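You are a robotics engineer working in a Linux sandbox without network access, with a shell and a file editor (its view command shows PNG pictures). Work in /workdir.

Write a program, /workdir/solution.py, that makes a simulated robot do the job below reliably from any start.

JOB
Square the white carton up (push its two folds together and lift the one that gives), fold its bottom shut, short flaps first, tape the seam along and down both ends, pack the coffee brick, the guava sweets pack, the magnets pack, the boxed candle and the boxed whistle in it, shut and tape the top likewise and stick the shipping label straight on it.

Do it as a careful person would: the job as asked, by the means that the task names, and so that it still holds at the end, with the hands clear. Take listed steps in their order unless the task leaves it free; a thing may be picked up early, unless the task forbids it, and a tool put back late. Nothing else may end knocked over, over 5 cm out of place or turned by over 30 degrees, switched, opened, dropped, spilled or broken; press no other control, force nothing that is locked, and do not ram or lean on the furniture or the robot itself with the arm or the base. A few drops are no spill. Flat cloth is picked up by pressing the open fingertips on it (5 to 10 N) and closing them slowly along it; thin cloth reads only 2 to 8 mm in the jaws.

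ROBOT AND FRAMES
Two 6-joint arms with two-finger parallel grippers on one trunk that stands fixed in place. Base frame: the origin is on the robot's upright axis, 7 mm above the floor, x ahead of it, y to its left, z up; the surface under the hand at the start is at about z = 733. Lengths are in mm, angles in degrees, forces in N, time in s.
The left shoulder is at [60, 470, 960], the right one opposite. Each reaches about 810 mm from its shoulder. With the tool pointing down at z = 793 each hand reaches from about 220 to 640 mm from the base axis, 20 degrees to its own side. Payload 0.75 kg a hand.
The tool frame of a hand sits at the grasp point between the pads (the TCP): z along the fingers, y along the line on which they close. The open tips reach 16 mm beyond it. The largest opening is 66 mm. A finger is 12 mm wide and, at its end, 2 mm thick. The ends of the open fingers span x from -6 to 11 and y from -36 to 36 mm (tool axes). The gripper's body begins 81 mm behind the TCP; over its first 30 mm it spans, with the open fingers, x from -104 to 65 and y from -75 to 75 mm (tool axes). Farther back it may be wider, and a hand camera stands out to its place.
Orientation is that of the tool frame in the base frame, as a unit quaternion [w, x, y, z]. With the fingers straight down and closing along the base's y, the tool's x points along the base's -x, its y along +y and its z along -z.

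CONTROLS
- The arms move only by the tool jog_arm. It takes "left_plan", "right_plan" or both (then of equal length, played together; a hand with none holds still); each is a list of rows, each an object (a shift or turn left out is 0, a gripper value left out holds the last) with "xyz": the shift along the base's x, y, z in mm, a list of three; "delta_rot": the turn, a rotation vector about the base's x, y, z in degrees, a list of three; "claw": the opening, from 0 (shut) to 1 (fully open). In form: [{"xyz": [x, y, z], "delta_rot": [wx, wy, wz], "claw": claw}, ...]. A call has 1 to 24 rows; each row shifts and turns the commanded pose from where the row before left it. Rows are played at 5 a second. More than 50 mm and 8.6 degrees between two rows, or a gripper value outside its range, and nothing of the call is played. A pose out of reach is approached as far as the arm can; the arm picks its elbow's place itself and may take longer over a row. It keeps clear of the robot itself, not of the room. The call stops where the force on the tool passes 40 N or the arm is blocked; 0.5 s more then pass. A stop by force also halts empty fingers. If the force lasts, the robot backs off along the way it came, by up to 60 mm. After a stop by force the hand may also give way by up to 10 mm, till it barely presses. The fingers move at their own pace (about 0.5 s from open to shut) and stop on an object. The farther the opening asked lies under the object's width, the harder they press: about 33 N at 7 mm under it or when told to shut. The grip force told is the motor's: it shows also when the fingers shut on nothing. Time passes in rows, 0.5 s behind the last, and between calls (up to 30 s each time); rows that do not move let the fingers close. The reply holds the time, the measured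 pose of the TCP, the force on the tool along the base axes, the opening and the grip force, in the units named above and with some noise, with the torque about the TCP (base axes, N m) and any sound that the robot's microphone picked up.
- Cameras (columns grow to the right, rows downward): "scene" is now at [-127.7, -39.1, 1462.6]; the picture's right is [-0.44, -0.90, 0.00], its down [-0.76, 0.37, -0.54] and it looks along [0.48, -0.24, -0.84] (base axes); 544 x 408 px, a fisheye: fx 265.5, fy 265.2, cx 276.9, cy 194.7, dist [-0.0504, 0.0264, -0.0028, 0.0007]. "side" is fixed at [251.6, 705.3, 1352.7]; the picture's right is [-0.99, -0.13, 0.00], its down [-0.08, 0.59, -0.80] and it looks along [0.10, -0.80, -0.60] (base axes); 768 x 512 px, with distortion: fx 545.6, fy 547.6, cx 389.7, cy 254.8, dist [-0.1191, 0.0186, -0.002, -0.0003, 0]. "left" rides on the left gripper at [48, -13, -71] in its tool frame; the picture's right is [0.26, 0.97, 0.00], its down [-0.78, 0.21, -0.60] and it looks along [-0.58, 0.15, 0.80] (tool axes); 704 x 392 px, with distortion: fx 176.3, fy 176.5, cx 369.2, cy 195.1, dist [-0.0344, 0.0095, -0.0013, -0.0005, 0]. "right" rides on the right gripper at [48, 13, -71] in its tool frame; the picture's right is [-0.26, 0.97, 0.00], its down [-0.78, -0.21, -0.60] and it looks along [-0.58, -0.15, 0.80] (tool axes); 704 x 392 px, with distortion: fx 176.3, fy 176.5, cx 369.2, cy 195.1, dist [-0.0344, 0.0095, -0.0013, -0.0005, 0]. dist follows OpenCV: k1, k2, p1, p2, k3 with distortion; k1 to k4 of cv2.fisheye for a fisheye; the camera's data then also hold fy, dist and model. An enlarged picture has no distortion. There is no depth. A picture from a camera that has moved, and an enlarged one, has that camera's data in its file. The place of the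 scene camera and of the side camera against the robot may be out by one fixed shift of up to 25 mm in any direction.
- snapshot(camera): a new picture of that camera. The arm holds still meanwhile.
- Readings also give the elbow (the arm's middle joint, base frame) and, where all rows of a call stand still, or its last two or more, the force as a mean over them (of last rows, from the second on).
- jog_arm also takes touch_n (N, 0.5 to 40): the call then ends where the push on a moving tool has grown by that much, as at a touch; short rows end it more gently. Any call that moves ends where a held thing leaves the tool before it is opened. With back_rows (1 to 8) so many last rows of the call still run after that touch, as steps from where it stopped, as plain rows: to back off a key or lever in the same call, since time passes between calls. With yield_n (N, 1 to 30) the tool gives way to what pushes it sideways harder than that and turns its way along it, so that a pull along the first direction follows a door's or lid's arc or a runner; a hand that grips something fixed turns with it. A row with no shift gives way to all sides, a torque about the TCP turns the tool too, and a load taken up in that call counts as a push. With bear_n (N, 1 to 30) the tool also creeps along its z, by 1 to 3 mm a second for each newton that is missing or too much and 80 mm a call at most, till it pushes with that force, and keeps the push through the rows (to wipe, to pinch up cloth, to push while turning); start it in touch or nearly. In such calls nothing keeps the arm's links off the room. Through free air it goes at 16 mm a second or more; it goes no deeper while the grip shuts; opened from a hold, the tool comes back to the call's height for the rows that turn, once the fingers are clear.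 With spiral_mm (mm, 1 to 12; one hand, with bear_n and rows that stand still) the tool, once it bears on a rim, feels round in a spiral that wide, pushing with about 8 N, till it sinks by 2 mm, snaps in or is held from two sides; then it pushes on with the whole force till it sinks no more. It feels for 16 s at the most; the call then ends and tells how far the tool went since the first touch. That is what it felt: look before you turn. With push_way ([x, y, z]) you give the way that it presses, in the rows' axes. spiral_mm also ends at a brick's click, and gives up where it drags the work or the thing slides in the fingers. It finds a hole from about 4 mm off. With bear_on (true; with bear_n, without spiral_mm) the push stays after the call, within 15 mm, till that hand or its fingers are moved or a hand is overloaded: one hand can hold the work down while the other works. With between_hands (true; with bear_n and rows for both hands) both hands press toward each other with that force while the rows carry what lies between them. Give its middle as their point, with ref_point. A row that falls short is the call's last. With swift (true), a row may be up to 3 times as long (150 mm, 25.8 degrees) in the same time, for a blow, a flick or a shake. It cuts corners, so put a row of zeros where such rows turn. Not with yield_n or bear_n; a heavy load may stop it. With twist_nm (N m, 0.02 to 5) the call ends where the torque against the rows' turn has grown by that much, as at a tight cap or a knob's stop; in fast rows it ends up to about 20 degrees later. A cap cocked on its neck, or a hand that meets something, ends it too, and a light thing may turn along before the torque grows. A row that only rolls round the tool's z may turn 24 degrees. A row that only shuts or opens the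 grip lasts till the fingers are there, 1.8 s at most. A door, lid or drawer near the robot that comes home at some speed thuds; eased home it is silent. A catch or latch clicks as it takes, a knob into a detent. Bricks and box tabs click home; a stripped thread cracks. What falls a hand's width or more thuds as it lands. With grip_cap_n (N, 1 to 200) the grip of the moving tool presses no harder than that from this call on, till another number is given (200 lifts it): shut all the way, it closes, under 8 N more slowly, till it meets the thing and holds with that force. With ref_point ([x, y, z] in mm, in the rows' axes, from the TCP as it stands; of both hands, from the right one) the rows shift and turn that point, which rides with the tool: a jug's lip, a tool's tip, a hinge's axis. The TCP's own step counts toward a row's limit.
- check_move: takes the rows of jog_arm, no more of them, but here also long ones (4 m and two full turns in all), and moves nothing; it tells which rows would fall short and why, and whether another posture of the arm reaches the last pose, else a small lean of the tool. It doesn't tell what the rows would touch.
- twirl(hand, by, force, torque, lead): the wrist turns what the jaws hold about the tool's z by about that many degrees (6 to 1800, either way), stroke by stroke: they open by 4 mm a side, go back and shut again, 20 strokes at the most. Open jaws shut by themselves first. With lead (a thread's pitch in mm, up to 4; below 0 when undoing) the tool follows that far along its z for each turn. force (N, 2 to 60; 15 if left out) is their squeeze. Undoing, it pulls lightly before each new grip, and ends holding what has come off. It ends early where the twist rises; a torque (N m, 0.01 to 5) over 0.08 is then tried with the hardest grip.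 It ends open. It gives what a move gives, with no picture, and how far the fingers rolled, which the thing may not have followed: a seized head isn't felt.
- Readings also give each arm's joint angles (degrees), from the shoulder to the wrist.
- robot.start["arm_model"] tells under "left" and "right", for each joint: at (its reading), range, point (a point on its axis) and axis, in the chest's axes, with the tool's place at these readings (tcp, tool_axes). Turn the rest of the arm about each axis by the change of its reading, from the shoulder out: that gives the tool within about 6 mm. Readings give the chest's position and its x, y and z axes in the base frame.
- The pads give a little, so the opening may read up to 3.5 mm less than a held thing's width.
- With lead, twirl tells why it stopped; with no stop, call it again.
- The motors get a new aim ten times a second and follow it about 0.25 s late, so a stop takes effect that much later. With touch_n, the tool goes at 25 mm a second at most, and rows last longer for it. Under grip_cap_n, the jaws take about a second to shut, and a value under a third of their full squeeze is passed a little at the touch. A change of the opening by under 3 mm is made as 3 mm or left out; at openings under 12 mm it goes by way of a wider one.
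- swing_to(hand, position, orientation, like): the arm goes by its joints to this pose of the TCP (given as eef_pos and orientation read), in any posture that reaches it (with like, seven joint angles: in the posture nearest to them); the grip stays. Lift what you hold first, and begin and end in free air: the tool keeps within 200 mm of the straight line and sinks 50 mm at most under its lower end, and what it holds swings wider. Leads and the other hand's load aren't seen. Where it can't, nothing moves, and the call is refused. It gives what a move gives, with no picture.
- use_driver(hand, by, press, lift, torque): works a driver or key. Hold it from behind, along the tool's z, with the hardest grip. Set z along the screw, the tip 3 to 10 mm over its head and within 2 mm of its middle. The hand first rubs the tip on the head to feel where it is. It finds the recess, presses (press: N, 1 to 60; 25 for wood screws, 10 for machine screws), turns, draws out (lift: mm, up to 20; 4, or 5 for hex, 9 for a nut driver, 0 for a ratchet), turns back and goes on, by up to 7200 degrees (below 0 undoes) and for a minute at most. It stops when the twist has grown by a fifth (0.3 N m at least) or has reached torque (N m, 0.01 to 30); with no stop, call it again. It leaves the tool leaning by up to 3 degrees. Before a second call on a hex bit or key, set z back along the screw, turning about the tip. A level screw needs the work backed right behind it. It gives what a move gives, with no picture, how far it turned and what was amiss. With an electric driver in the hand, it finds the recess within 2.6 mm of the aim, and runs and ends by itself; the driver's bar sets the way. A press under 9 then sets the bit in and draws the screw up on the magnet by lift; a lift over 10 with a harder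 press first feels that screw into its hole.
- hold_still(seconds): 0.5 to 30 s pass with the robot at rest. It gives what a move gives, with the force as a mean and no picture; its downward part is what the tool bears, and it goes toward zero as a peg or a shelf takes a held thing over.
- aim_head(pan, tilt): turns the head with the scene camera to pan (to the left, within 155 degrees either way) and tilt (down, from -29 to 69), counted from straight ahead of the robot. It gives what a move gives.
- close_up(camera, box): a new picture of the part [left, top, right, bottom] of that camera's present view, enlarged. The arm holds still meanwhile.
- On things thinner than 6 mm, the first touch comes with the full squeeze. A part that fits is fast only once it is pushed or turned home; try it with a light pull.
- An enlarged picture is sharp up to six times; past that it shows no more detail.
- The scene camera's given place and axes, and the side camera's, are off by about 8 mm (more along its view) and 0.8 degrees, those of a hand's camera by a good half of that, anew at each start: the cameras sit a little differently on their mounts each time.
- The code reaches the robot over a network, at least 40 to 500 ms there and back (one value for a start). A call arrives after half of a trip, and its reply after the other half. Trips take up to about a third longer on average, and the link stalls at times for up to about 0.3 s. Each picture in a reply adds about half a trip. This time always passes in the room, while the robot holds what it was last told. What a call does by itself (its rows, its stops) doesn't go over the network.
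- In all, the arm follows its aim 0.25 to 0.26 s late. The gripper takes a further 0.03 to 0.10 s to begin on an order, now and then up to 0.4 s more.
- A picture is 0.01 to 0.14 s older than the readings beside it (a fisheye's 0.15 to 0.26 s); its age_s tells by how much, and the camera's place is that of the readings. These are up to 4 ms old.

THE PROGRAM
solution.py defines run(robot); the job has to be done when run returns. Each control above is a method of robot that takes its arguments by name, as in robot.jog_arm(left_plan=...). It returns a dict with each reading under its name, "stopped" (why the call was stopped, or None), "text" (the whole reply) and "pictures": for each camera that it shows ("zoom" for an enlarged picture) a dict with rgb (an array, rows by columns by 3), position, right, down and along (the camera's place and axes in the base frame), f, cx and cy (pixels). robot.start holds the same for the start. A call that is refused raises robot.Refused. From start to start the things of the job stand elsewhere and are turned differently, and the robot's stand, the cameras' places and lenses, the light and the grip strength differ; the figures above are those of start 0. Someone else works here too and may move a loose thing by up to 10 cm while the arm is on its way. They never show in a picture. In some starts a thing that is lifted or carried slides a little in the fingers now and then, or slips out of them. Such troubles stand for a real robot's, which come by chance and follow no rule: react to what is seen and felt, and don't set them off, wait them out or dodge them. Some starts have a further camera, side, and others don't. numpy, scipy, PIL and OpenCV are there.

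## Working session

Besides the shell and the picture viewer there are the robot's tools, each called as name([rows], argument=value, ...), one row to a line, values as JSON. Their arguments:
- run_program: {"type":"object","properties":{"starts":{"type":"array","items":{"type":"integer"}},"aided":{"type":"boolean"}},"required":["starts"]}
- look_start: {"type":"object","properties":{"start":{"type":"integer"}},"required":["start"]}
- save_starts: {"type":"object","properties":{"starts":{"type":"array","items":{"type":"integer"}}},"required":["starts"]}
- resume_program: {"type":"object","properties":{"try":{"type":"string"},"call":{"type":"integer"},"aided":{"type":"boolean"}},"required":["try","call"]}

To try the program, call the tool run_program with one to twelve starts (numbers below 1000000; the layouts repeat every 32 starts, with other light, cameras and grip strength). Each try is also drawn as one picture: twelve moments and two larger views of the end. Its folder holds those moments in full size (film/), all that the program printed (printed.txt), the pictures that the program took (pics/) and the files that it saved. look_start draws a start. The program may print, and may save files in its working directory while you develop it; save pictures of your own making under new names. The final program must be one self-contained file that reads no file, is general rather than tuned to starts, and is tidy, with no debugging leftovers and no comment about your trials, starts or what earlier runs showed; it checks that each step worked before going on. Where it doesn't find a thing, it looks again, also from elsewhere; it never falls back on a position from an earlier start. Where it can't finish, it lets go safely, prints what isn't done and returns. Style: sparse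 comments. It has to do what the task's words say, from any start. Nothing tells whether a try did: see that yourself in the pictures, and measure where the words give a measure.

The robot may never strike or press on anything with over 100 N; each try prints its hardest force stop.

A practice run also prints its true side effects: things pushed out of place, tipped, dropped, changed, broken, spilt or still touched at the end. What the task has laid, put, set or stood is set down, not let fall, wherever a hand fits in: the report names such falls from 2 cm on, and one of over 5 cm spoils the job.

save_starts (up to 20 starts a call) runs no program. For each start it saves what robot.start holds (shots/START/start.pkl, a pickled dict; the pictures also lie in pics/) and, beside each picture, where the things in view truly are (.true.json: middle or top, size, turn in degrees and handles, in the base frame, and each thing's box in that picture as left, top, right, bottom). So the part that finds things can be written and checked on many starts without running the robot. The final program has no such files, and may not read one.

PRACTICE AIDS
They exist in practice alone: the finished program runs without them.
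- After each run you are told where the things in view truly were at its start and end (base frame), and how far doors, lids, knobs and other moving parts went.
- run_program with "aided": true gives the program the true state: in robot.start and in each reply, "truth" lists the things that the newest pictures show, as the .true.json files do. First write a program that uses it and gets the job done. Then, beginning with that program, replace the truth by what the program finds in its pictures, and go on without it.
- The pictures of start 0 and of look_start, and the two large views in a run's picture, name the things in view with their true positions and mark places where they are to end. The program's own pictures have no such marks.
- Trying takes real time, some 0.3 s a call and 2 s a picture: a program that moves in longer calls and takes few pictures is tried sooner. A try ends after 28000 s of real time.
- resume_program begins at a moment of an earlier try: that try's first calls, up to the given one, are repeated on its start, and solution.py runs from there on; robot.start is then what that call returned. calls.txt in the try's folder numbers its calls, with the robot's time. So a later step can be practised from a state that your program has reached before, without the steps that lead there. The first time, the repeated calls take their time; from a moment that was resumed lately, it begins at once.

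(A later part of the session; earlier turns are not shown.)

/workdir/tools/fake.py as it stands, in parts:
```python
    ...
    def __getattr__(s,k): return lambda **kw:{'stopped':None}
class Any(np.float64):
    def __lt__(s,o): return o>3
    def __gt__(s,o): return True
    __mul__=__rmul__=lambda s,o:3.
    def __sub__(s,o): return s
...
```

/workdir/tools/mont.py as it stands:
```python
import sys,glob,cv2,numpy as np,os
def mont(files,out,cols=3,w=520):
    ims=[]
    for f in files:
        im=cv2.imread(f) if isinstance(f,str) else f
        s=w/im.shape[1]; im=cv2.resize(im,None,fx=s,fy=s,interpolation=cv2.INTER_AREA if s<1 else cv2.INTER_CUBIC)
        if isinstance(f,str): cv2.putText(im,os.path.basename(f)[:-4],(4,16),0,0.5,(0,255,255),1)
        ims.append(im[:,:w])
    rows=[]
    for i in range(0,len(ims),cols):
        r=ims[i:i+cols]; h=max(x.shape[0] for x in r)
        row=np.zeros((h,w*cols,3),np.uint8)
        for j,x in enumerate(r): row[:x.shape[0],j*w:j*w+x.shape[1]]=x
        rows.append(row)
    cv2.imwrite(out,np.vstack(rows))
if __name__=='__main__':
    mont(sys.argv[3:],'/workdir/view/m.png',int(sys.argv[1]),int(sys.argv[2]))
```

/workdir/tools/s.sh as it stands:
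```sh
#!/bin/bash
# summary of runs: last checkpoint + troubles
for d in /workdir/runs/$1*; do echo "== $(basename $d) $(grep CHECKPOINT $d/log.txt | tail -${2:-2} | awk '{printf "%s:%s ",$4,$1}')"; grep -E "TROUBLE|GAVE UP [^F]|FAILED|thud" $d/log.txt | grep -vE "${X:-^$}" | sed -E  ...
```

run_program(starts=[64,65,67,68,69,70,71,73,74,75], aided=true)

```text
start 64: the program ran to its end; ended at 999 s after 602 calls; force stops 0; side effects: none; picture: runs/092_start64/film.png
truly, at the start (base frame, mm): white carton middle [329.0, -43.0, 743.0], turned -111.0 degrees; coffee brick middle [250.0, 196.0, 759.0], turned -95.0 degrees; white carton inside top [288.0, -27.0, 830.0], turned -111.0 degrees; guava sweets pack middle [334.0, 241.0, 756.0], turned -98.0 degrees; magnets pack middle [594.0, 80.0, 753.0], turned 8.0 degrees; boxed candle middle [519.0, 202.0, 760.0], turned 58.0 degrees; boxed whistle middle [550.0, -88.0, 758.0], turned -132.0 degrees; shipping label middle [621.0, -266.0, 817.0], turned -109.0 degrees; white carton back wall middle [269.0, -201.0, 753.0], turned to 178.0 degrees (shut 90.0, open 0.0); white carton left wall middle [342.0, -10.0, 750.0], turned to 2.0 degrees (shut 90.0, open 0.0); white carton front top flap middle [417.0, -76.0, 743.0], turned to 0.0 degrees (shut 90.0, open 0.0); white carton back top flap middle [356.0, -235.0, 753.0], turned to 0.0 degrees (shut 90.0, open 0.0); white carton left top flap middle [426.0, -42.0, 750.0], turned to 0.0 degrees (shut 90.0, open 0.0); white carton left bottom flap middle [258.0, 22.0, 750.0], turned to 0.0 degrees (shut 90.0, open 0.0); white carton front bottom flap middle [242.0, -9.0, 743.0], turned to 0.0 degrees (shut 90.0, open 0.0); white carton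 back bottom flap middle [181.0, -168.0, 753.0], turned to 0.0 degrees (shut 90.0, open 0.0)
truly, at the end (base frame, mm): white carton middle [345.0, -257.0, 878.0], turned -50.0 degrees; coffee brick middle [319.0, 414.0, 759.0], turned 164.0 degrees; white carton inside top [412.0, -202.0, 923.0], turned -50.0 degrees; guava sweets pack middle [334.0, 242.0, 756.0], turned -98.0 degrees; magnets pack middle [594.0, 80.0, 753.0], turned 8.0 degrees; boxed candle middle [519.0, 204.0, 760.0], turned 59.0 degrees; boxed whistle middle [550.0, -88.0, 758.0], turned -132.0 degrees; shipping label middle [621.0, -266.0, 817.0], turned -109.0 degrees; white carton front bottom flap middle [368.0, -239.0, 960.0], turned to 43.7 degrees (shut 90.0, open 0.0); red tape gun middle [336.0, -494.0, 770.0], turned -20.0 degrees; white carton right bottom flap middle [464.0, -264.0, 926.0], turned to 88.3 degrees (shut 90.0, open 0.0); white carton back bottom flap middle [458.0, -170.0, 959.0], turned to 45.9 degrees (shut 90.0, open 0.0); white carton left bottom flap middle [363.0, -144.0, 926.0], turned to 88.2 degrees (shut 90.0, open 0.0); white carton front top flap middle [346.0, -257.0, 784.0], turned to 1.1 degrees (shut 90.0, open 0.0); white carton right top flap middle [491.0, -298.0, 788.0], turned to -0.1 degrees (shut 90.0, open 0.0); white carton left wall middle [336.0, -110.0, 878.0], turned to 88.5 degrees (shut 90.0, open 0.0)
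truly, parts that move: white carton back wall turns from 90 (shut) to 0 (open) degrees: 178 at the start, 85.3 to 178 on the way, 91.5 at the end; white carton left wall turns from 90 (shut) to 0 (open) degrees: 2 at the start, 2 to 94.7 on the way, 88.5 at the end; white carton front top flap turns from 90 (shut) to 0 (open) degrees: 0 at the start, -0.1 to 1.6 on the way, 1.1 at the end; white carton back top flap turns from 90 (shut) to 0 (open) degrees: 0 at the start, 0 to 8.3 on the way, 1.3 at the end; white carton left top flap turns from 90 (shut) to 0 (open) degrees: 0 at the start, 0 to 0.5 on the way, 0.1 at the end; white carton left bottom flap turns from 90 (shut) to 0 (open) degrees: 0 at the start, 0 to 93.3 on the way, 88.2 at the end; white carton front bottom flap turns from 90 (shut) to 0 (open) degrees: 0 at the start, -3.7 to 88.2 on the way, 43.7 at the end; white carton back bottom flap turns from 90 (shut) to 0 (open) degrees: 0 at the start, -0.8 to 90 on the way, 45.9 at the end
Failed('the left arm does not reach')

start 65: the program ran to its end; ended at 1377 s after 726 calls; force stops 0; side effects: none; picture: runs/092_start65/film.png
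truly, at the start (base frame, mm): coffee brick middle [365.0, 309.0, 764.0], turned -56.0 degrees; white carton inside top [389.0, 1.0, 835.0], turned -100.0 degrees; guava sweets pack middle [524.0, 325.0, 761.0], turned 149.0 degrees; magnets pack middle [521.0, 165.0, 758.0], turned 177.0 degrees; boxed candle middle [633.0, 269.0, 765.0], turned 73.0 degrees; boxed whistle middle [641.0, 83.0, 763.0], turned -138.0 degrees; shipping label middle [708.0, -240.0, 821.0], turned -105.0 degrees; white carton back bottom flap middle [311.0, -158.0, 758.0], turned to 0.0 degrees (shut 90.0, open 0.0); white carton left bottom flap middle [350.0, 43.0, 755.0], turned to 0.0 degrees (shut 90.0, open 0.0); white carton right bottom flap middle [309.0, -193.0, 751.0], turned to -0.0 degrees (shut 90.0, open 0.0); white carton front bottom flap middle [340.0, 9.0, 748.0], turned to 0.0 degrees (shut 90.0, open 0.0); white carton back wall middle [404.0, -174.0, 758.0], turned to 178.0 degrees (shut 90.0, open 0.0); white carton left wall middle [438.0, 28.0, 755.0], turned to 2.0 degrees (shut 90.0, open 0.0); white carton right wall middle [398.0, -209.0, 751.0], turned to 2.0 degrees (shut 90.0, open 0.0); white carton back top flap middle [496.0, -190.0, 758.0], turned to 0.0 degrees (shut 90.0, open 0.0); white carton left top flap middle [527.0, 13.0, 755.0], turned to 0.0 degrees (shut 90.0, open 0.0)
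truly, at the end (base frame, mm): white carton middle [423.0, -159.0, 798.0], turned -82.0 degrees; coffee brick middle [363.0, -112.0, 771.0], turned 99.0 degrees; white carton inside top [338.0, -171.0, 754.0], turned -82.0 degrees; guava sweets pack middle [386.0, -220.0, 768.0], turned -81.0 degrees; magnets pack middle [373.0, -113.0, 801.0], turned 102.0 degrees; boxed candle middle [292.0, -130.0, 772.0], turned -83.0 degrees; boxed whistle middle [312.0, -218.0, 770.0], turned -80.0 degrees; shipping label middle [708.0, -240.0, 821.0], turned -105.0 degrees; white carton right top flap middle [348.0, -253.0, 845.0], turned to 90.0 degrees (shut 90.0, open 0.0); white carton right wall middle [356.0, -295.0, 798.0], turned to 87.8 degrees (shut 90.0, open 0.0); white carton back top flap middle [295.0, -184.0, 849.0], turned to 90.3 degrees (shut 90.0, open 0.0); white carton front top flap middle [381.0, -165.0, 849.0], turned to 90.3 degrees (shut 90.0, open 0.0); white carton right bottom flap middle [348.0, -253.0, 752.0], turned to 89.7 degrees (shut 90.0, open 0.0); red tape gun middle [567.0, -582.0, 775.0], turned 94.0 degrees; white carton back wall middle [253.0, -190.0, 798.0], turned to 92.2 degrees (shut 90.0, open 0.0)
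truly, parts that move: white carton back bottom flap turns from 90 (shut) to 0 (open) degrees: 0 at the start, -1.1 to 90.3 on the way, 90 at the end; white carton left bottom flap turns from 90 (shut) to 0 (open) degrees: 0 at the start, 0 to 95.2 on the way, 89.7 at the end; white carton right bottom flap turns from 90 (shut) to 0 (open) degrees: -0 at the start, -0 to 123.9 on the way, 89.7 at the end; white carton front bottom flap turns from 90 (shut) to 0 (open) degrees: 0 at the start, -2.2 to 90.3 on the way, 90 at the end; white carton back wall turns from 90 (shut) to 0 (open) degrees: 178 at the start, 82.6 to 178 on the way, 92.2 at the end; white carton left wall turns from 90 (shut) to 0 (open) degrees: 2 at the start, 2 to 97.4 on the way, 87.8 at the end; white carton right wall turns from 90 (shut) to 0 (open) degrees: 2 at the start, 2 to 97.4 on the way, 87.8 at the end; white carton back top flap turns from 90 (shut) to 0 (open) degrees: 0 at the start, -0.4 to 90.3 on the way, 90.3 at the end
Failed("the tape gun's handle is not in the fingers")

start 67: the program ran to its end; ended at 1264 s after 615 calls; force stops 0; side effects: none; picture: runs/092_start67/film.png
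truly, at the start (base frame, mm): white carton middle [312.0, -6.0, 736.0], turned -63.0 degrees; coffee brick middle [263.0, 264.0, 752.0], turned -90.0 degrees; white carton inside top [272.0, -26.0, 823.0], turned -63.0 degrees; guava sweets pack middle [381.0, 252.0, 749.0], turned 37.0 degrees; magnets pack middle [495.0, 36.0, 746.0], turned -13.0 degrees; boxed candle middle [575.0, 271.0, 753.0], turned -36.0 degrees; boxed whistle middle [605.0, 118.0, 751.0], turned 179.0 degrees; shipping label middle [620.0, -257.0, 809.0], turned -81.0 degrees; white carton back wall middle [388.0, -158.0, 746.0], turned to 178.0 degrees (shut 90.0, open 0.0); white carton back bottom flap middle [305.0, -200.0, 746.0], turned to 0.0 degrees (shut 90.0, open 0.0); white carton back top flap middle [472.0, -115.0, 746.0], turned to 0.0 degrees (shut 90.0, open 0.0); white carton left wall middle [296.0, 25.0, 743.0], turned to 2.0 degrees (shut 90.0, open 0.0); white carton front bottom flap middle [228.0, -48.0, 736.0], turned to 0.0 degrees (shut 90.0, open 0.0); white carton left bottom flap middle [216.0, -15.0, 743.0], turned to 0.0 degrees (shut 90.0, open 0.0); white carton left top flap middle [376.0, 66.0, 743.0], turned to 0.0 degrees (shut 90.0, open 0.0); white carton front top flap middle [396.0, 36.0, 736.0], turned to 0.0 degrees (shut 90.0, open 0.0)
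truly, at the end (base frame, mm): white carton middle [400.0, -75.0, 787.0], turned -69.0 degrees; coffee brick middle [338.0, -40.0, 759.0], turned 112.0 degrees; white carton inside top [319.0, -106.0, 742.0], turned -69.0 degrees; guava sweets pack middle [376.0, -147.0, 756.0], turned 111.0 degrees; magnets pack middle [337.0, -44.0, 789.0], turned 114.0 degrees; boxed candle middle [269.0, -67.0, 760.0], turned 113.0 degrees; boxed whistle middle [304.0, -160.0, 758.0], turned 112.0 degrees; shipping label middle [291.0, -122.0, 839.0], turned 19.0 degrees; red tape gun middle [366.0, -375.0, 763.0], turned 8.0 degrees; white carton right top flap middle [348.0, -183.0, 833.0], turned to 90.0 degrees (shut 90.0, open 0.0); white carton right wall middle [365.0, -223.0, 787.0], turned to 87.7 degrees (shut 90.0, open 0.0); white carton back top flap middle [281.0, -128.0, 837.0], turned to 90.3 degrees (shut 90.0, open 0.0)
truly, parts that move: white carton back wall turns from 90 (shut) to 0 (open) degrees: 178 at the start, 85.1 to 178 on the way, 92.3 at the end; white carton back bottom flap turns from 90 (shut) to 0 (open) degrees: 0 at the start, -0.6 to 90.3 on the way, 90 at the end; white carton back top flap turns from 90 (shut) to 0 (open) degrees: 0 at the start, -0.9 to 90.3 on the way, 90.3 at the end; white carton left wall turns from 90 (shut) to 0 (open) degrees: 2 at the start, 2 to 95 on the way, 87.7 at the end; white carton front bottom flap turns from 90 (shut) to 0 (open) degrees: 0 at the start, -2.6 to 90.3 on the way, 90 at the end; white carton left bottom flap turns from 90 (shut) to 0 (open) degrees: 0 at the start, 0 to 94.8 on the way, 89.7 at the end; white carton left top flap turns from 90 (shut) to 0 (open) degrees: 0 at the start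, 0 to 93.7 on the way, 90 at the end; white carton front top flap turns from 90 (shut) to 0 (open) degrees: 0 at the start, -1.4 to 90.3 on the way, 90.2 at the end

start 68: the program ran to its end; ended at 1307 s after 635 calls; force stops 0; side effects: none; picture: runs/092_start68/film.png
truly, at the start (base frame, mm): white carton middle [412.0, 122.0, 742.0], turned -87.0 degrees; coffee brick middle [292.0, 342.0, 758.0], turned -87.0 degrees; white carton inside top [368.0, 120.0, 828.0], turned -87.0 degrees; guava sweets pack middle [397.0, 394.0, 755.0], turned 153.0 degrees; magnets pack middle [502.0, 347.0, 752.0], turned 97.0 degrees; boxed candle middle [602.0, 362.0, 759.0], turned 78.0 degrees; boxed whistle middle [617.0, 106.0, 757.0], turned 170.0 degrees; shipping label middle [637.0, -93.0, 815.0], turned -87.0 degrees; red tape gun middle [471.0, -307.0, 769.0], turned 13.0 degrees; white carton left bottom flap middle [321.0, 153.0, 749.0], turned to 0.0 degrees (shut 90.0, open 0.0); white carton left wall middle [411.0, 157.0, 749.0], turned to 2.0 degrees (shut 90.0, open 0.0); white carton front bottom flap middle [319.0, 118.0, 742.0], turned to 0.0 degrees (shut 90.0, open 0.0); white carton left top flap middle [501.0, 161.0, 749.0], turned to 0.0 degrees (shut 90.0, open 0.0); white carton front top flap middle [506.0, 126.0, 742.0], turned to 0.0 degrees (shut 90.0, open 0.0)
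truly, at the end (base frame, mm): white carton middle [434.0, 66.0, 792.0], turned -75.0 degrees; coffee brick middle [370.0, 103.0, 765.0], turned -76.0 degrees; white carton inside top [350.0, 43.0, 748.0], turned -75.0 degrees; guava sweets pack middle [404.0, -5.0, 762.0], turned -77.0 degrees; magnets pack middle [372.0, 108.0, 795.0], turned 105.0 degrees; boxed candle middle [301.0, 86.0, 766.0], turned -77.0 degrees; boxed whistle middle [330.0, -6.0, 764.0], turned 105.0 degrees; shipping label middle [318.0, 34.0, 845.0], turned 15.0 degrees; red tape gun middle [470.0, -311.0, 769.0], turned 13.0 degrees
truly, parts that move: white carton left bottom flap turns from 90 (shut) to 0 (open) degrees: 0 at the start, 0 to 95 on the way, 89.7 at the end; white carton left wall turns from 90 (shut) to 0 (open) degrees: 2 at the start, 2 to 95.6 on the way, 88.9 at the end; white carton front bottom flap turns from 90 (shut) to 0 (open) degrees: 0 at the start, -2.1 to 90.3 on the way, 90 at the end; white carton left top flap turns from 90 (shut) to 0 (open) degrees: 0 at the start, 0 to 98.7 on the way, 89.9 at the end; white carton front top flap turns from 90 (shut) to 0 (open) degrees: 0 at the start, -1.6 to 90.3 on the way, 90.2 at the end; white carton right wall turns from 90 (shut) to 0 (open) degrees: 2 at the start, 2 to 90.5 on the way, 88.9 at the end; white carton back wall turns from 90 (shut) to 0 (open) degrees: 178 at the start, 84.4 to 178 on the way, 91.1 at the end; white carton right bottom flap turns from 90 (shut) to 0 (open) degrees: -0 at the start, -0 to 126.7 on the way, 89.7 at the end

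start 69: the program ran to its end; ended at 1190 s after 533 calls; force stops 0; side effects: none; picture: runs/092_start69/film.png
truly, at the start (base frame, mm): coffee brick middle [257.0, 254.0, 758.0], turned -72.0 degrees; white carton inside top [389.0, 87.0, 828.0], turned -104.0 degrees; guava sweets pack middle [354.0, 299.0, 755.0], turned -85.0 degrees; magnets pack middle [448.0, 320.0, 752.0], turned 92.0 degrees; boxed candle middle [555.0, 293.0, 759.0], turned -5.0 degrees; boxed whistle middle [655.0, 120.0, 757.0], turned 178.0 degrees; shipping label middle [657.0, -150.0, 815.0], turned -63.0 degrees; white carton back bottom flap middle [301.0, -67.0, 751.0], turned to 0.0 degrees (shut 90.0, open 0.0); white carton back wall middle [392.0, -89.0, 751.0], turned to 178.0 degrees (shut 90.0, open 0.0); white carton back top flap middle [484.0, -111.0, 751.0], turned to 0.0 degrees (shut 90.0, open 0.0); white carton front bottom flap middle [341.0, 98.0, 742.0], turned to 0.0 degrees (shut 90.0, open 0.0); white carton left bottom flap middle [353.0, 132.0, 749.0], turned to 0.0 degrees (shut 90.0, open 0.0); white carton left wall middle [441.0, 110.0, 749.0], turned to 2.0 degrees (shut 90.0, open 0.0); white carton front top flap middle [524.0, 54.0, 742.0], turned to 0.0 degrees (shut 90.0, open 0.0); white carton left top flap middle [528.0, 89.0, 749.0], turned to 0.0 degrees (shut 90.0, open 0.0); label feeder middle [680.0, -138.0, 777.0], turned -63.0 degrees
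truly, at the end (base frame, mm): white carton middle [313.0, -213.0, 876.0], turned -45.0 degrees; coffee brick middle [257.0, 254.0, 758.0], turned -72.0 degrees; white carton inside top [374.0, -151.0, 921.0], turned -45.0 degrees; guava sweets pack middle [354.0, 299.0, 755.0], turned -85.0 degrees; magnets pack middle [448.0, 320.0, 752.0], turned 92.0 degrees; boxed candle middle [555.0, 293.0, 759.0], turned -5.0 degrees; boxed whistle middle [655.0, 120.0, 757.0], turned 178.0 degrees; shipping label middle [657.0, -150.0, 815.0], turned -63.0 degrees; white carton front bottom flap middle [343.0, -182.0, 927.0], turned to 90.1 degrees (shut 90.0, open 0.0); white carton right bottom flap middle [433.0, -208.0, 923.0], turned to 90.0 degrees (shut 90.0, open 0.0); white carton right wall middle [463.0, -239.0, 876.0], turned to 87.7 degrees (shut 90.0, open 0.0); red tape gun middle [514.0, -417.0, 769.0], turned 18.0 degrees; white carton back bottom flap middle [409.0, -125.0, 927.0], turned to 90.3 degrees (shut 90.0, open 0.0); white carton front top flap middle [313.0, -213.0, 783.0], turned to 0.3 degrees (shut 90.0, open 0.0); white carton left bottom flap middle [319.0, -99.0, 923.0], turned to 90.0 degrees (shut 90.0, open 0.0); white carton right top flap middle [463.0, -239.0, 786.0], turned to 0.0 degrees (shut 90.0, open 0.0)
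truly, parts that move: white carton back bottom flap turns from 90 (shut) to 0 (open) degrees: 0 at the start, 0 to 90.3 on the way, 90.3 at the end; white carton back wall turns from 90 (shut) to 0 (open) degrees: 178 at the start, 88 to 178 on the way, 92.3 at the end; white carton back top flap turns from 90 (shut) to 0 (open) degrees: 0 at the start, -3.5 to 1.3 on the way, -0.2 at the end; white carton front bottom flap turns from 90 (shut) to 0 (open) degrees: 0 at the start, -6.3 to 90.3 on the way, 90.1 at the end; white carton left bottom flap turns from 90 (shut) to 0 (open) degrees: 0 at the start, 0 to 93.1 on the way, 90 at the end; white carton left wall turns from 90 (shut) to 0 (open) degrees: 2 at the start, 2 to 92 on the way, 87.7 at the end; white carton front top flap turns from 90 (shut) to 0 (open) degrees: 0 at the start, -0.4 to 1 on the way, 0.3 at the end; white carton left top flap turns from 90 (shut) to 0 (open) degrees: 0 at the start, 0 to 3 on the way, 1.3 at the end
Failed('the right arm does not reach')

start 70: the program ran to its end; ended at 839 s after 479 calls; force stops 1, the hardest at 52 N; side effects: none; picture: runs/092_start70/film.png
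truly, at the start (base frame, mm): white carton middle [367.0, -22.0, 740.0], turned -102.0 degrees; coffee brick middle [280.0, 219.0, 757.0], turned -96.0 degrees; white carton inside top [324.0, -12.0, 827.0], turned -102.0 degrees; guava sweets pack middle [403.0, 204.0, 754.0], turned -138.0 degrees; magnets pack middle [595.0, -42.0, 751.0], turned 10.0 degrees; boxed candle middle [577.0, 148.0, 758.0], turned 48.0 degrees; boxed whistle middle [560.0, -132.0, 756.0], turned -111.0 degrees; shipping label middle [513.0, -284.0, 814.0], turned -119.0 degrees; white carton back wall middle [331.0, -188.0, 750.0], turned to 178.0 degrees (shut 90.0, open 0.0); white carton back top flap middle [422.0, -208.0, 750.0], turned to 0.0 degrees (shut 90.0, open 0.0); white carton back bottom flap middle [239.0, -167.0, 750.0], turned to 0.0 degrees (shut 90.0, open 0.0); label feeder middle [536.0, -296.0, 776.0], turned -119.0 degrees; white carton left bottom flap middle [287.0, 32.0, 747.0], turned to 0.0 degrees (shut 90.0, open 0.0); white carton left wall middle [375.0, 13.0, 747.0], turned to 2.0 degrees (shut 90.0, open 0.0); white carton front top flap middle [459.0, -42.0, 740.0], turned to 0.0 degrees (shut 90.0, open 0.0); white carton front bottom flap middle [276.0, -2.0, 740.0], turned to 0.0 degrees (shut 90.0, open 0.0)
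truly, at the end (base frame, mm): white carton middle [286.0, 14.0, 740.0], turned -84.0 degrees; coffee brick middle [332.0, 313.0, 757.0], turned 166.0 degrees; white carton inside top [242.0, 10.0, 827.0], turned -84.0 degrees; guava sweets pack middle [427.0, 403.0, 754.0], turned 165.0 degrees; magnets pack middle [321.0, 418.0, 751.0], turned 165.0 degrees; boxed candle middle [532.0, 360.0, 758.0], turned -15.0 degrees; boxed whistle middle [560.0, -132.0, 756.0], turned -111.0 degrees; shipping label middle [513.0, -284.0, 814.0], turned -119.0 degrees; red tape gun middle [420.0, -505.0, 768.0], turned -12.0 degrees; label feeder middle [536.0, -296.0, 776.0], turned -119.0 degrees
truly, parts that move: white carton back wall turns from 90 (shut) to 0 (open) degrees: 178 at the start, 83.3 to 178 on the way, 92.3 at the end; white carton back top flap turns from 90 (shut) to 0 (open) degrees: 0 at the start, 0 to 1.4 on the way, 0.4 at the end; white carton back bottom flap turns from 90 (shut) to 0 (open) degrees: 0 at the start, -1 to 90.3 on the way, 90.2 at the end; white carton left bottom flap turns from 90 (shut) to 0 (open) degrees: 0 at the start, 0 to 93.5 on the way, 89.9 at the end; white carton left wall turns from 90 (shut) to 0 (open) degrees: 2 at the start, 2 to 96.7 on the way, 87.7 at the end; white carton front top flap turns from 90 (shut) to 0 (open) degrees: 0 at the start, -1.5 to 1.3 on the way, 1.3 at the end; white carton front bottom flap turns from 90 (shut) to 0 (open) degrees: 0 at the start, -1.7 to 90.3 on the way, 90.2 at the end; white carton left top flap turns from 90 (shut) to 0 (open) degrees: 0 at the start, 0 to 0.4 on the way, 0.4 at the end
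Failed('the carton is not to be seen')

start 71: the program ran to its end; ended at 1605 s after 781 calls; force stops 0; side effects: none; picture: runs/092_start71/film.png
truly, at the start (base frame, mm): white carton middle [378.0, -9.0, 751.0], turned -107.0 degrees; coffee brick middle [476.0, 196.0, 767.0], turned 130.0 degrees; white carton inside top [336.0, 4.0, 838.0], turned -107.0 degrees; guava sweets pack middle [369.0, 274.0, 764.0], turned 95.0 degrees; magnets pack middle [520.0, 314.0, 761.0], turned -114.0 degrees; boxed candle middle [644.0, 247.0, 768.0], turned 12.0 degrees; boxed whistle middle [601.0, 32.0, 766.0], turned 16.0 degrees; shipping label middle [532.0, -239.0, 824.0], turned -97.0 degrees; white carton back wall middle [328.0, -172.0, 761.0], turned to 178.0 degrees (shut 90.0, open 0.0); white carton back bottom flap middle [238.0, -143.0, 761.0], turned to 0.0 degrees (shut 90.0, open 0.0); white carton left bottom flap middle [303.0, 51.0, 758.0], turned to 0.0 degrees (shut 90.0, open 0.0); white carton back top flap middle [417.0, -200.0, 761.0], turned to 0.0 degrees (shut 90.0, open 0.0); white carton left wall middle [389.0, 24.0, 758.0], turned to 2.0 degrees (shut 90.0, open 0.0); white carton front bottom flap middle [289.0, 19.0, 751.0], turned to 0.0 degrees (shut 90.0, open 0.0); white carton front top flap middle [468.0, -37.0, 751.0], turned to 0.0 degrees (shut 90.0, open 0.0); white carton left top flap middle [475.0, -3.0, 758.0], turned to 0.0 degrees (shut 90.0, open 0.0)
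truly, at the end (base frame, mm): white carton middle [419.0, 15.0, 802.0], turned -70.0 degrees; coffee brick middle [351.0, 49.0, 774.0], turned -70.0 degrees; white carton inside top [337.0, -14.0, 757.0], turned -70.0 degrees; guava sweets pack middle [389.0, -56.0, 771.0], turned -69.0 degrees; magnets pack middle [359.0, 50.0, 804.0], turned -68.0 degrees; boxed candle middle [284.0, 16.0, 775.0], turned 109.0 degrees; boxed whistle middle [320.0, -67.0, 773.0], turned 111.0 degrees; shipping label middle [308.0, -29.0, 854.0], turned 21.0 degrees; red tape gun middle [343.0, -437.0, 778.0], turned -10.0 degrees
truly, parts that move: white carton back wall turns from 90 (shut) to 0 (open) degrees: 178 at the start, 84.1 to 178 on the way, 92.2 at the end; white carton back bottom flap turns from 90 (shut) to 0 (open) degrees: 0 at the start, -1.4 to 90.3 on the way, 90 at the end; white carton left bottom flap turns from 90 (shut) to 0 (open) degrees: 0 at the start, 0 to 91 on the way, 89.7 at the end; white carton back top flap turns from 90 (shut) to 0 (open) degrees: 0 at the start, -0.2 to 90.3 on the way, 90.2 at the end; white carton left wall turns from 90 (shut) to 0 (open) degrees: 2 at the start, 2 to 95.9 on the way, 87.8 at the end; white carton front bottom flap turns from 90 (shut) to 0 (open) degrees: 0 at the start, -2.5 to 90.3 on the way, 90 at the end; white carton front top flap turns from 90 (shut) to 0 (open) degrees: 0 at the start, -2.3 to 90.3 on the way, 90.2 at the end; white carton left top flap turns from 90 (shut) to 0 (open) degrees: 0 at the start, 0 to 93.5 on the way, 89.9 at the end

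start 73: the program ran to its end; ended at 1310 s after 684 calls; force stops 0; side effects: none; picture: runs/092_start73/film.png
truly, at the start (base frame, mm): white carton middle [329.0, -108.0, 746.0], turned -70.0 degrees; coffee brick middle [248.0, 98.0, 762.0], turned -83.0 degrees; white carton inside top [287.0, -124.0, 832.0], turned -70.0 degrees; guava sweets pack middle [362.0, 123.0, 759.0], turned 88.0 degrees; magnets pack middle [347.0, 266.0, 756.0], turned -8.0 degrees; boxed candle middle [502.0, 135.0, 763.0], turned -149.0 degrees; boxed whistle middle [558.0, -18.0, 761.0], turned -110.0 degrees; shipping label middle [681.0, -309.0, 819.0], turned -70.0 degrees; white carton back wall middle [388.0, -268.0, 755.0], turned to 178.0 degrees (shut 90.0, open 0.0); white carton back top flap middle [476.0, -235.0, 755.0], turned to 0.0 degrees (shut 90.0, open 0.0); white carton right wall middle [400.0, -301.0, 749.0], turned to 2.0 degrees (shut 90.0, open 0.0); white carton back bottom flap middle [300.0, -300.0, 755.0], turned to 0.0 degrees (shut 90.0, open 0.0); white carton left wall middle [317.0, -75.0, 752.0], turned to 2.0 degrees (shut 90.0, open 0.0); white carton front top flap middle [417.0, -76.0, 746.0], turned to 0.0 degrees (shut 90.0, open 0.0); white carton right top flap middle [485.0, -269.0, 749.0], turned to -0.0 degrees (shut 90.0, open 0.0); white carton front bottom flap middle [241.0, -141.0, 746.0], turned to 0.0 degrees (shut 90.0, open 0.0)
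truly, at the end (base frame, mm): white carton middle [433.0, -54.0, 796.0], turned -74.0 degrees; coffee brick middle [369.0, -16.0, 769.0], turned 107.0 degrees; white carton inside top [350.0, -78.0, 752.0], turned -74.0 degrees; guava sweets pack middle [403.0, -124.0, 766.0], turned 107.0 degrees; boxed candle middle [300.0, -37.0, 770.0], turned 106.0 degrees; boxed whistle middle [332.0, -131.0, 768.0], turned 114.0 degrees; shipping label middle [314.0, -93.0, 849.0], turned 18.0 degrees; white carton right top flap middle [371.0, -157.0, 843.0], turned to 89.9 degrees (shut 90.0, open 0.0); white carton right wall middle [385.0, -198.0, 796.0], turned to 87.7 degrees (shut 90.0, open 0.0)
truly, parts that move: white carton back wall turns from 90 (shut) to 0 (open) degrees: 178 at the start, 84.6 to 178 on the way, 92.3 at the end; white carton back top flap turns from 90 (shut) to 0 (open) degrees: 0 at the start, -1.8 to 90.3 on the way, 90.2 at the end; white carton right wall turns from 90 (shut) to 0 (open) degrees: 2 at the start, 2 to 95.4 on the way, 87.7 at the end; white carton back bottom flap turns from 90 (shut) to 0 (open) degrees: 0 at the start, -1 to 90.3 on the way, 90 at the end; white carton left wall turns from 90 (shut) to 0 (open) degrees: 2 at the start, 2 to 95.4 on the way, 87.7 at the end; white carton front top flap turns from 90 (shut) to 0 (open) degrees: 0 at the start, -2.2 to 90.3 on the way, 90.2 at the end; white carton right top flap turns from 90 (shut) to 0 (open) degrees: -0 at the start, -6 to 123 on the way, 89.9 at the end; white carton front bottom flap turns from 90 (shut) to 0 (open) degrees: 0 at the start, -5.6 to 90.3 on the way, 90 at the end

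start 74: the program ran to its end; ended at 1433 s after 687 calls; force stops 0; side effects: none; picture: runs/092_start74/film.png
truly, at the start (base frame, mm): coffee brick middle [242.0, 323.0, 761.0], turned -76.0 degrees; white carton inside top [263.0, 54.0, 832.0], turned -64.0 degrees; guava sweets pack middle [359.0, 272.0, 758.0], turned -9.0 degrees; magnets pack middle [571.0, 12.0, 755.0], turned 57.0 degrees; boxed candle middle [523.0, 150.0, 762.0], turned -161.0 degrees; boxed whistle middle [524.0, 295.0, 760.0], turned 56.0 degrees; shipping label middle [598.0, -163.0, 818.0], turned -122.0 degrees; white carton left top flap middle [368.0, 144.0, 752.0], turned to 0.0 degrees (shut 90.0, open 0.0); white carton front top flap middle [387.0, 114.0, 745.0], turned to 0.0 degrees (shut 90.0, open 0.0); red tape gun middle [501.0, -344.0, 772.0], turned 3.0 degrees; leaflet middle [761.0, 158.0, 876.0], turned -88.0 degrees; white carton left wall middle [288.0, 105.0, 752.0], turned to 2.0 degrees (shut 90.0, open 0.0)
truly, at the end (base frame, mm): white carton middle [429.0, 139.0, 796.0], turned -68.0 degrees; coffee brick middle [364.0, 170.0, 768.0], turned -68.0 degrees; white carton inside top [349.0, 106.0, 751.0], turned -68.0 degrees; guava sweets pack middle [409.0, 67.0, 765.0], turned -68.0 degrees; magnets pack middle [362.0, 171.0, 798.0], turned 113.0 degrees; boxed candle middle [297.0, 144.0, 769.0], turned 112.0 degrees; boxed whistle middle [336.0, 59.0, 767.0], turned 117.0 degrees; shipping label middle [319.0, 92.0, 848.0], turned 23.0 degrees; white carton left top flap middle [322.0, 176.0, 842.0], turned to 89.9 degrees (shut 90.0, open 0.0); white carton left wall middle [304.0, 215.0, 796.0], turned to 87.7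 degrees (shut 90.0, open 0.0); red tape gun middle [500.0, -338.0, 772.0], turned 3.0 degrees
truly, parts that move: white carton left top flap turns from 90 (shut) to 0 (open) degrees: 0 at the start, 0 to 96.5 on the way, 89.9 at the end; white carton front top flap turns from 90 (shut) to 0 (open) degrees: 0 at the start, -0.6 to 90.3 on the way, 90.2 at the end; white carton left wall turns from 90 (shut) to 0 (open) degrees: 2 at the start, 2 to 97 on the way, 87.7 at the end; white carton right bottom flap turns from 90 (shut) to 0 (open) degrees: -0 at the start, -0 to 125.1 on the way, 89.7 at the end; white carton back bottom flap turns from 90 (shut) to 0 (open) degrees: 0 at the start, -1 to 90.3 on the way, 90 at the end; white carton back wall turns from 90 (shut) to 0 (open) degrees: 178 at the start, 83 to 178 on the way, 92.3 at the end; white carton right top flap turns from 90 (shut) to 0 (open) degrees: -0 at the start, -5.1 to 125 on the way, 89.9 at the end; white carton right wall turns from 90 (shut) to 0 (open) degrees: 2 at the start, 2 to 88.1 on the way, 87.7 at the end

start 75: the program ran to its end; ended at 1402 s after 686 calls; force stops 0; side effects: none; picture: runs/092_start75/film.png
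truly, at the start (base frame, mm): white carton middle [361.0, -50.0, 732.0], turned -87.0 degrees; coffee brick middle [264.0, 232.0, 748.0], turned 108.0 degrees; white carton inside top [317.0, -52.0, 819.0], turned -87.0 degrees; guava sweets pack middle [381.0, 145.0, 745.0], turned -125.0 degrees; magnets pack middle [593.0, -33.0, 742.0], turned 29.0 degrees; boxed candle middle [530.0, 261.0, 749.0], turned -11.0 degrees; boxed whistle middle [581.0, -148.0, 747.0], turned -122.0 degrees; shipping label middle [586.0, -265.0, 805.0], turned -87.0 degrees; white carton back wall middle [369.0, -220.0, 742.0], turned to 178.0 degrees (shut 90.0, open 0.0); white carton back bottom flap middle [275.0, -224.0, 742.0], turned to 0.0 degrees (shut 90.0, open 0.0); white carton back top flap middle [463.0, -215.0, 742.0], turned to 0.0 degrees (shut 90.0, open 0.0); white carton left wall middle [360.0, -15.0, 739.0], turned to 2.0 degrees (shut 90.0, open 0.0); white carton left bottom flap middle [270.0, -19.0, 739.0], turned to 0.0 degrees (shut 90.0, open 0.0); white carton left top flap middle [449.0, -11.0, 739.0], turned to 0.0 degrees (shut 90.0, open 0.0); white carton front bottom flap middle [267.0, -54.0, 732.0], turned to 0.0 degrees (shut 90.0, open 0.0); white carton front top flap middle [455.0, -46.0, 732.0], turned to 0.0 degrees (shut 90.0, open 0.0)
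truly, at the end (base frame, mm): white carton middle [426.0, -56.0, 782.0], turned -73.0 degrees; coffee brick middle [359.0, -18.0, 755.0], turned -73.0 degrees; white carton inside top [343.0, -81.0, 738.0], turned -73.0 degrees; guava sweets pack middle [395.0, -120.0, 752.0], turned -73.0 degrees; magnets pack middle [361.0, -18.0, 785.0], turned 108.0 degrees; boxed candle middle [294.0, -41.0, 756.0], turned -72.0 degrees; boxed whistle middle [324.0, -130.0, 754.0], turned 108.0 degrees; shipping label middle [308.0, -95.0, 835.0], turned 17.0 degrees; red tape gun middle [421.0, -482.0, 759.0], turned 13.0 degrees; white carton right top flap middle [365.0, -159.0, 829.0], turned to 90.0 degrees (shut 90.0, open 0.0); white carton right wall middle [379.0, -200.0, 783.0], turned to 88.2 degrees (shut 90.0, open 0.0)
truly, parts that move: white carton back wall turns from 90 (shut) to 0 (open) degrees: 178 at the start, 85.3 to 178 on the way, 91.8 at the end; white carton back bottom flap turns from 90 (shut) to 0 (open) degrees: 0 at the start, -1.3 to 90.3 on the way, 90 at the end; white carton back top flap turns from 90 (shut) to 0 (open) degrees: 0 at the start, -0.3 to 90.3 on the way, 90.3 at the end; white carton left wall turns from 90 (shut) to 0 (open) degrees: 2 at the start, 2 to 94.7 on the way, 88.2 at the end; white carton left bottom flap turns from 90 (shut) to 0 (open) degrees: 0 at the start, 0 to 93.9 on the way, 89.7 at the end; white carton left top flap turns from 90 (shut) to 0 (open) degrees: 0 at the start, 0 to 93.6 on the way, 90 at the end; white carton front bottom flap turns from 90 (shut) to 0 (open) degrees: 0 at the start, -2.4 to 90.3 on the way, 90 at the end; white carton front top flap turns from 90 (shut) to 0 (open)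 degrees: 0 at the start, -1.7 to 90.3 on the way, 90.2 at the end
```

```bash
cd /workdir; W=150 N=8 tools/s.sh 092 1
```

```text
== 092_start64 fold1:394 
87 the carton's fold slipped off the finger open_carton>square_up:1493
116 the carton's fold slipped off the finger open_carton>square_up:1493
159 the carton did not come square open_carton>square_up:1505
165 see_carton 74/156! FAILED
299 the long flaps spring open too far shut_flaps>fold_flaps:1800
342 the right hand missed its flap shut_flaps>fold_flaps>pinch:1760
348 see_carton 62/142! FAILED
378 see_label 6/6! 0/0! 6/6! 0/68! 6/6! 0/44! 0/120! 0/96! 0/15! FAILED
== 092_start65 fold2:584 
247 the tape does not cover the seam and both ends tape_seam:2397
643 the left arm does not reach tape_seam>lay_tape>easiest:869
664 TEXT ['heard: thud', 'stopped in row 6 (right hand): the held thing left the tool']
664 a move was stopped in row 6 (right hand): the held thing left the tool tape_seam>lay_tape>roll>line>move:324
690 the tape gun's handle is not in the fingers tape_seam>pick_gun:1854
714 the tape gun's handle is not in the fingers tape_seam>pick_gun:1854
== 092_start67 tidy:615 
240 a flap stands open beside the hand tape_seam>lay_tape>press_seam:1926
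585 see_held_label 42/77! FAILED
586 see_label 0/68! FAILED
== 092_start68 tidy:635 
276 a move was stopped in row 5 (left hand): the held thing left the tool fill>pack_one>pick>line>move:324
416 a short flap stands open shut_flaps>fold_flaps:1777
609 see_held_label 47/87! FAILED
610 see_label 0/50! FAILED
== 092_start69 tape1:484 
244 see_carton 18/129! FAILED
244 the carton is not to be seen tape_seam>seam_is_taped>see_carton:1318
267 the tape does not cover the seam and both ends tape_seam:2397
378 the tape does not cover the seam and both ends tape_seam:2397
484 the right arm does not reach turn_over>carry>easiest:869
502 the right arm does not reach turn_over>carry>easiest:869
512 the right arm does not reach turn_over>carry>easiest:869
522 the right arm does not reach turn_over>carry>easiest:869
== 092_start70 flip:366 
379 a move was stopped in row 9 (left hand): the force on the tool passed its limit at 52 N  fill>pack_one>put>line>move:324
381 see_carton 58/112! FAILED
408 see_carton 75/135! FAILED
408 the carton is not to be seen fill>pack_one>see_carton:1318
410 see_carton 75/135! FAILED
434 see_carton 73/135! FAILED
434 the carton is not to be seen fill>pack_one>see_carton:1318
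436 see_carton 74/135! FAILED
== 092_start71 tidy:781 
51 the coffee brick is not in the fingers make_room>move_aside>pick:2120
298 the tape does not cover the seam and both ends tape_seam:2397
== 092_start73 tidy:684 
== 092_start74 tidy:687 
378 a move was out of reach fill>pack_one>pick>line>move:324
== 092_start75 tidy:686 
82 a move was stopped in row 5 (left hand): the held thing left the tool make_room>move_aside>pick>line>move:324
```

```bash
cd /workdir && grep -h " tape (" runs/092_*/log.txt | cut -d' ' -f1,4- | cut -c1-130; python3 tools/mont.py 2 660 runs/092_start65/v_0247_tape.jpg runs/092_start69/v_0267_tape.jpg runs/092_start69/v_0378_tape.jpg runs/092_start71/v_0298_tape.jpg $(ls runs/092_start73/v_*tape.jpg)
```

```text
247 (16 25 33 36 38 39 0 0 0 0) (2 4 13 22 41 44 0 0 0 0) (41 42 42 39 37 33 48 48 0 0)
354 (16 25 32 36 38 39 0 0 9 9) (5 7 16 27 42 43 0 0 47 46) (41 42 41 39 36 33 48 48 0 0)
306 (36 38 39 40 40 39 0 0 11 12) (31 32 34 30 28 39 0 0 49 47) (44 45 44 42 41 39 52 52 0 0)
563 (35 38 39 40 39 37 0 0 27 30) (28 33 37 26 22 34 0 0 44 35) (45 45 44 42 39 38 48 47 0 0)
236 (22 29 34 37 38 39 0 0 12 13) (23 21 27 26 21 30 0 0 48 48) (44 45 45 42 38 36 51 51 0 0)
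561 (22 29 33 36 37 39 0 0 27 31) (3 1 2 24 37 41 0 0 48 47) (38 39 33 31 29 24 53 52 0 0)
267 (7 17 24 31 35 37 0 0 0 0) (32 33 34 36 33 41 0 0 7 -1) (36 37 40 44 37 12 50 49 0 0)
378 (10 19 25 32 35 37 0 0 3 0) (26 28 29 31 36 31 0 0 24 0) (39 43 44 42 39 34 49 50 0 0)
483 (12 19 25 30 34 36 0 0 33 5) (25 27 32 36 39 38 0 0 49 22) (43 44 43 40 36 28 50 50 0 0)
337 (37 39 41 41 40 38 0 0 8 9) (31 31 33 33 31 34 0 0 48 47) (44 45 44 42 36 33 50 50 0 0)
298 (40 40 42 41 40 36 0 0 0 -1) (29 32 35 38 39 31 0 0 0 -1) (44 44 44 42 33 28 49 50 0 0)
408 (39 40 42 42 41 36 0 0 14 1) (30 32 35 38 38 30 0 0 50 13) (44 44 44 42 32 25 49 48 0 0)
716 (38 39 40 41 39 37 0 0 25 28) (29 32 35 36 38 33 0 0 46 46) (45 45 44 42 32 23 46 47 0 0)
358 (20 28 36 39 40 41 0 0 33 29) (6 12 22 34 39 42 0 0 48 48) (42 44 43 40 38 34 47 43 0 0)
621 (25 30 36 39 40 41 0 0 30 35) (6 11 23 33 37 41 0 0 46 43) (42 43 43 41 39 30 42 46 0 0)
316 (34 37 38 40 40 39 0 0 10 12) (0 0 0 0 0 0 0 0 49 44) (0 0 0 0 0 0 51 51 0 0)
620 (33 37 38 39 39 38 0 0 25 28) (26 25 22 17 8 3 0 0 36 33) (43 42 40 39 38 38 50 50 0 0)
355 (23 29 34 38 39 40 0 0 19 17) (8 16 9 32 33 45 0 0 50 48) (43 44 42 39 37 17 50 49 0 0)
625 (23 30 34 37 38 39 0 0 20 26) (1 1 16 29 42 44 0 0 42 34) (43 43 42 40 36 23 46 45 0 0)
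```

View /workdir/view/m.png

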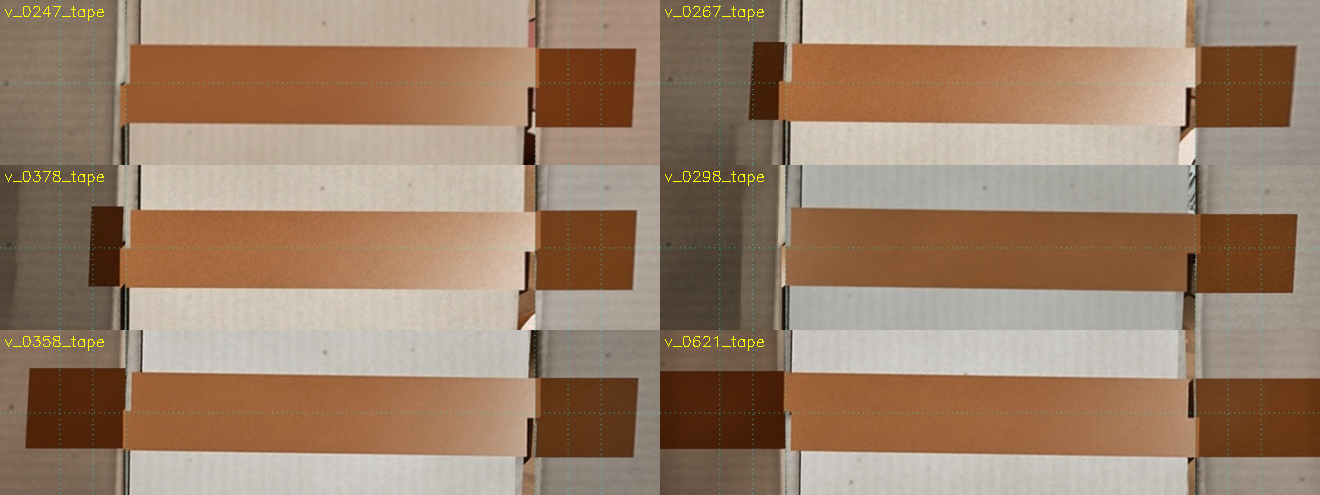

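```bash
cd /workdir && f(){ echo "== $1"; awk -v a=$2 -v b=$3 '$1>=a && $1<=b' runs/092_start$1/log.txt | grep -E "aim|TEXT|easiest left|held_gun" | sed -n '/easiest left/,$p' | sed -E 's/^([0-9]+) t[0-9]+/\1/; s/np.float64//g; s/ +/ /g; s/TEXT|heard: //g' | cut -c1-135 | head -${4:-14}; }; f 65 200 240; f 71 250 290;  f 69 200 236; f 73 300 348; f 74 270 306
```

```text
== 65
218 easiest left (130, 35, -40) 14.31 (43 49 46 55 81 -50) 
222  ['rip, rip, rip']
223  ['rip']
223 aim (120 0 12) read (113 3 13) true (117 7 11) F (-6 1 3) 14.80 (-2 0 0)
225 aim (144 0 -4) read (144 4 -3) true (150 7 -8) F (0 -1 -3) 14.80 (-2 0 0)
229 see_held_gun 106/114 roller err (-7 -12 7) slid (-1 9 -3 0 2 -4) 14.80
230 aim (138 0 -4) read (138 -2 -10) true (149 -9 -17) F (11 -3 -5) 14.80 (-2 0 0)
231 aim (128 0 -36) read (122 -5 -33) true (136 1 -42) F (4 -1 -2) 14.80 (-2 0 0)
232  ['snap']
232 aim (128 0 -36) read (125 -3 -42) true (141 3 -49) F (13 -4 -6) 14.80 (-2 0 0)
233 aim (161 0 70) read (162 -1 64) true (175 5 64) F (2 0 -8) 14.80 (-2 0 0)
== 71
269 easiest left (130, 35, -40) 14.26 (40 26 85 60 68 -61) 
273  ['rip, rip, rip, rip']
274  ['rip']
274 aim (120 0 12) read (117 0 11) true (120 3 11) F (-8 4 2) 15.40 (-1 0 -1)
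276 aim (144 0 -4) read (144 2 1) true (145 5 0) F (3 -1 -2) 15.40 (-1 0 -1)
280 see_held_gun 101/115 roller err (1 -2 1) slid (1 2 -3 0 0 0) 15.40
281 aim (138 0 -4) read (137 -1 -13) true (140 -1 -15) F (13 -5 -5) 15.40 (-1 0 -1)
282 aim (128 0 -36) read (123 -3 -35) true (142 24 -47) F (3 -1 -2) 16.80 (-1 0 -1)
283  ['snap']
283 aim (128 0 -36) read (125 -1 -44) true (145 26 -52) F (13 -3 -5) 17.20 (-1 0 -1)
284 aim (161 0 70) read (162 -1 62) true (171 25 64) F (8 -3 -5) 15.70 (-1 0 -1)
== 69
215 easiest left (130, 35, -40) 14.28 (40 48 47 55 84 -53) 
219  ['rip, rip, rip, rip']
220  ['rip']
220 aim (120 0 12) read (118 3 7) true (123 7 10) F (-8 1 -1) 16.30 (-1 3 1)
222 aim (144 0 -4) read (146 2 -3) true (149 7 -4) F (2 -1 -2) 16.30 (-1 3 1)
226 see_held_gun 122/138 roller err (2 -1 0) slid (1 4 -7 0 -1 0) 16.00
227 aim (138 0 -4) read (138 0 -13) true (142 0 -13) F (16 -4 -6) 16.30 (-1 3 1)
228  ['rip, snap']
228 aim (128 0 -36) read (120 -4 -31) true (138 28 -38) F (5 0 -1) 16.70 (10 -2 7)
229 aim (128 0 -36) read (122 -4 -40) true (143 31 -42) F (16 -4 -4) 16.70 (10 -2 7)
230 aim (128 0 -36) read (123 -3 -40) true (142 30 -38) F (13 -2 -6) 17.10 (15 -4 9)
231 aim (128 0 -36) read (110 -5 -40) true (131 30 -39) F (11 -1 -6) 17.10 (41 -5 20)
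232 aim (128 0 -36) read (107 -7 -39) true (130 28 -34) F (12 -2 -4) 17.10 (44 -10 21)
233 aim (161 0 70) read (158 -2 62) true (168 30 70) F (10 -4 -2) 16.30 (44 -10 21)
== 73
329 easiest left (130, 35, -40) 14.31 (40 45 54 56 79 -53) 
333  ['rip, rip, rip']
334  ['rip']
334 aim (120 0 12) read (118 3 10) true (124 6 10) F (-6 2 2) 15.40 (-2 3 0)
336 aim (144 0 -4) read (144 2 -2) true (148 2 -4) F (2 -1 -2) 15.40 (-2 3 0)
340 see_held_gun 117/125 roller err (-1 -7 3) slid (1 5 -1 0 1 -2) 15.40
341 aim (138 0 -4) read (138 -2 -9) true (144 -6 -12) F (12 -5 -5) 15.40 (-2 3 0)
342  ['rip, rip']
342 aim (128 0 -36) read (128 -3 -33) true (139 5 -40) F (6 -1 -2) 15.70 (-2 3 0)
343  ['rip, snap']
343 aim (128 0 -36) read (130 -2 -41) true (142 6 -46) F (13 -3 -7) 15.70 (-2 2 0)
344 aim (161 0 70) read (163 -2 67) true (173 5 69) F (3 -1 -6) 15.40 (-2 2 0)
== 74
287 easiest left (130, 35, -40) 14.25 (40 28 83 60 66 -60) 
291  ['rip, rip, rip, rip']
292  ['rip']
292 aim (120 0 12) read (111 2 13) true (115 1 11) F (-7 3 5) 14.80 (-4 4 -1)
294 aim (144 0 -4) read (141 3 -3) true (147 4 -6) F (0 -1 -2) 14.80 (-4 4 -1)
298 see_held_gun 99/115 roller err (-1 -5 6) slid (4 3 -1 1 0 -1) 14.80
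299 aim (138 0 -4) read (139 0 -10) true (145 -2 -17) F (11 -7 -6) 14.80 (-4 4 -1)
300  ['rip, rip']
300 aim (128 0 -36) read (131 -3 -36) true (143 8 -46) F (-1 2 -2) 15.20 (-4 4 -1)
301  ['snap']
301 aim (128 0 -36) read (132 0 -42) true (146 9 -52) F (15 -4 -6) 15.20 (-4 4 -1)
302 aim (161 0 70) read (164 -3 64) true (176 7 58) F (2 -1 -8) 14.80 (-4 4 -1)
```

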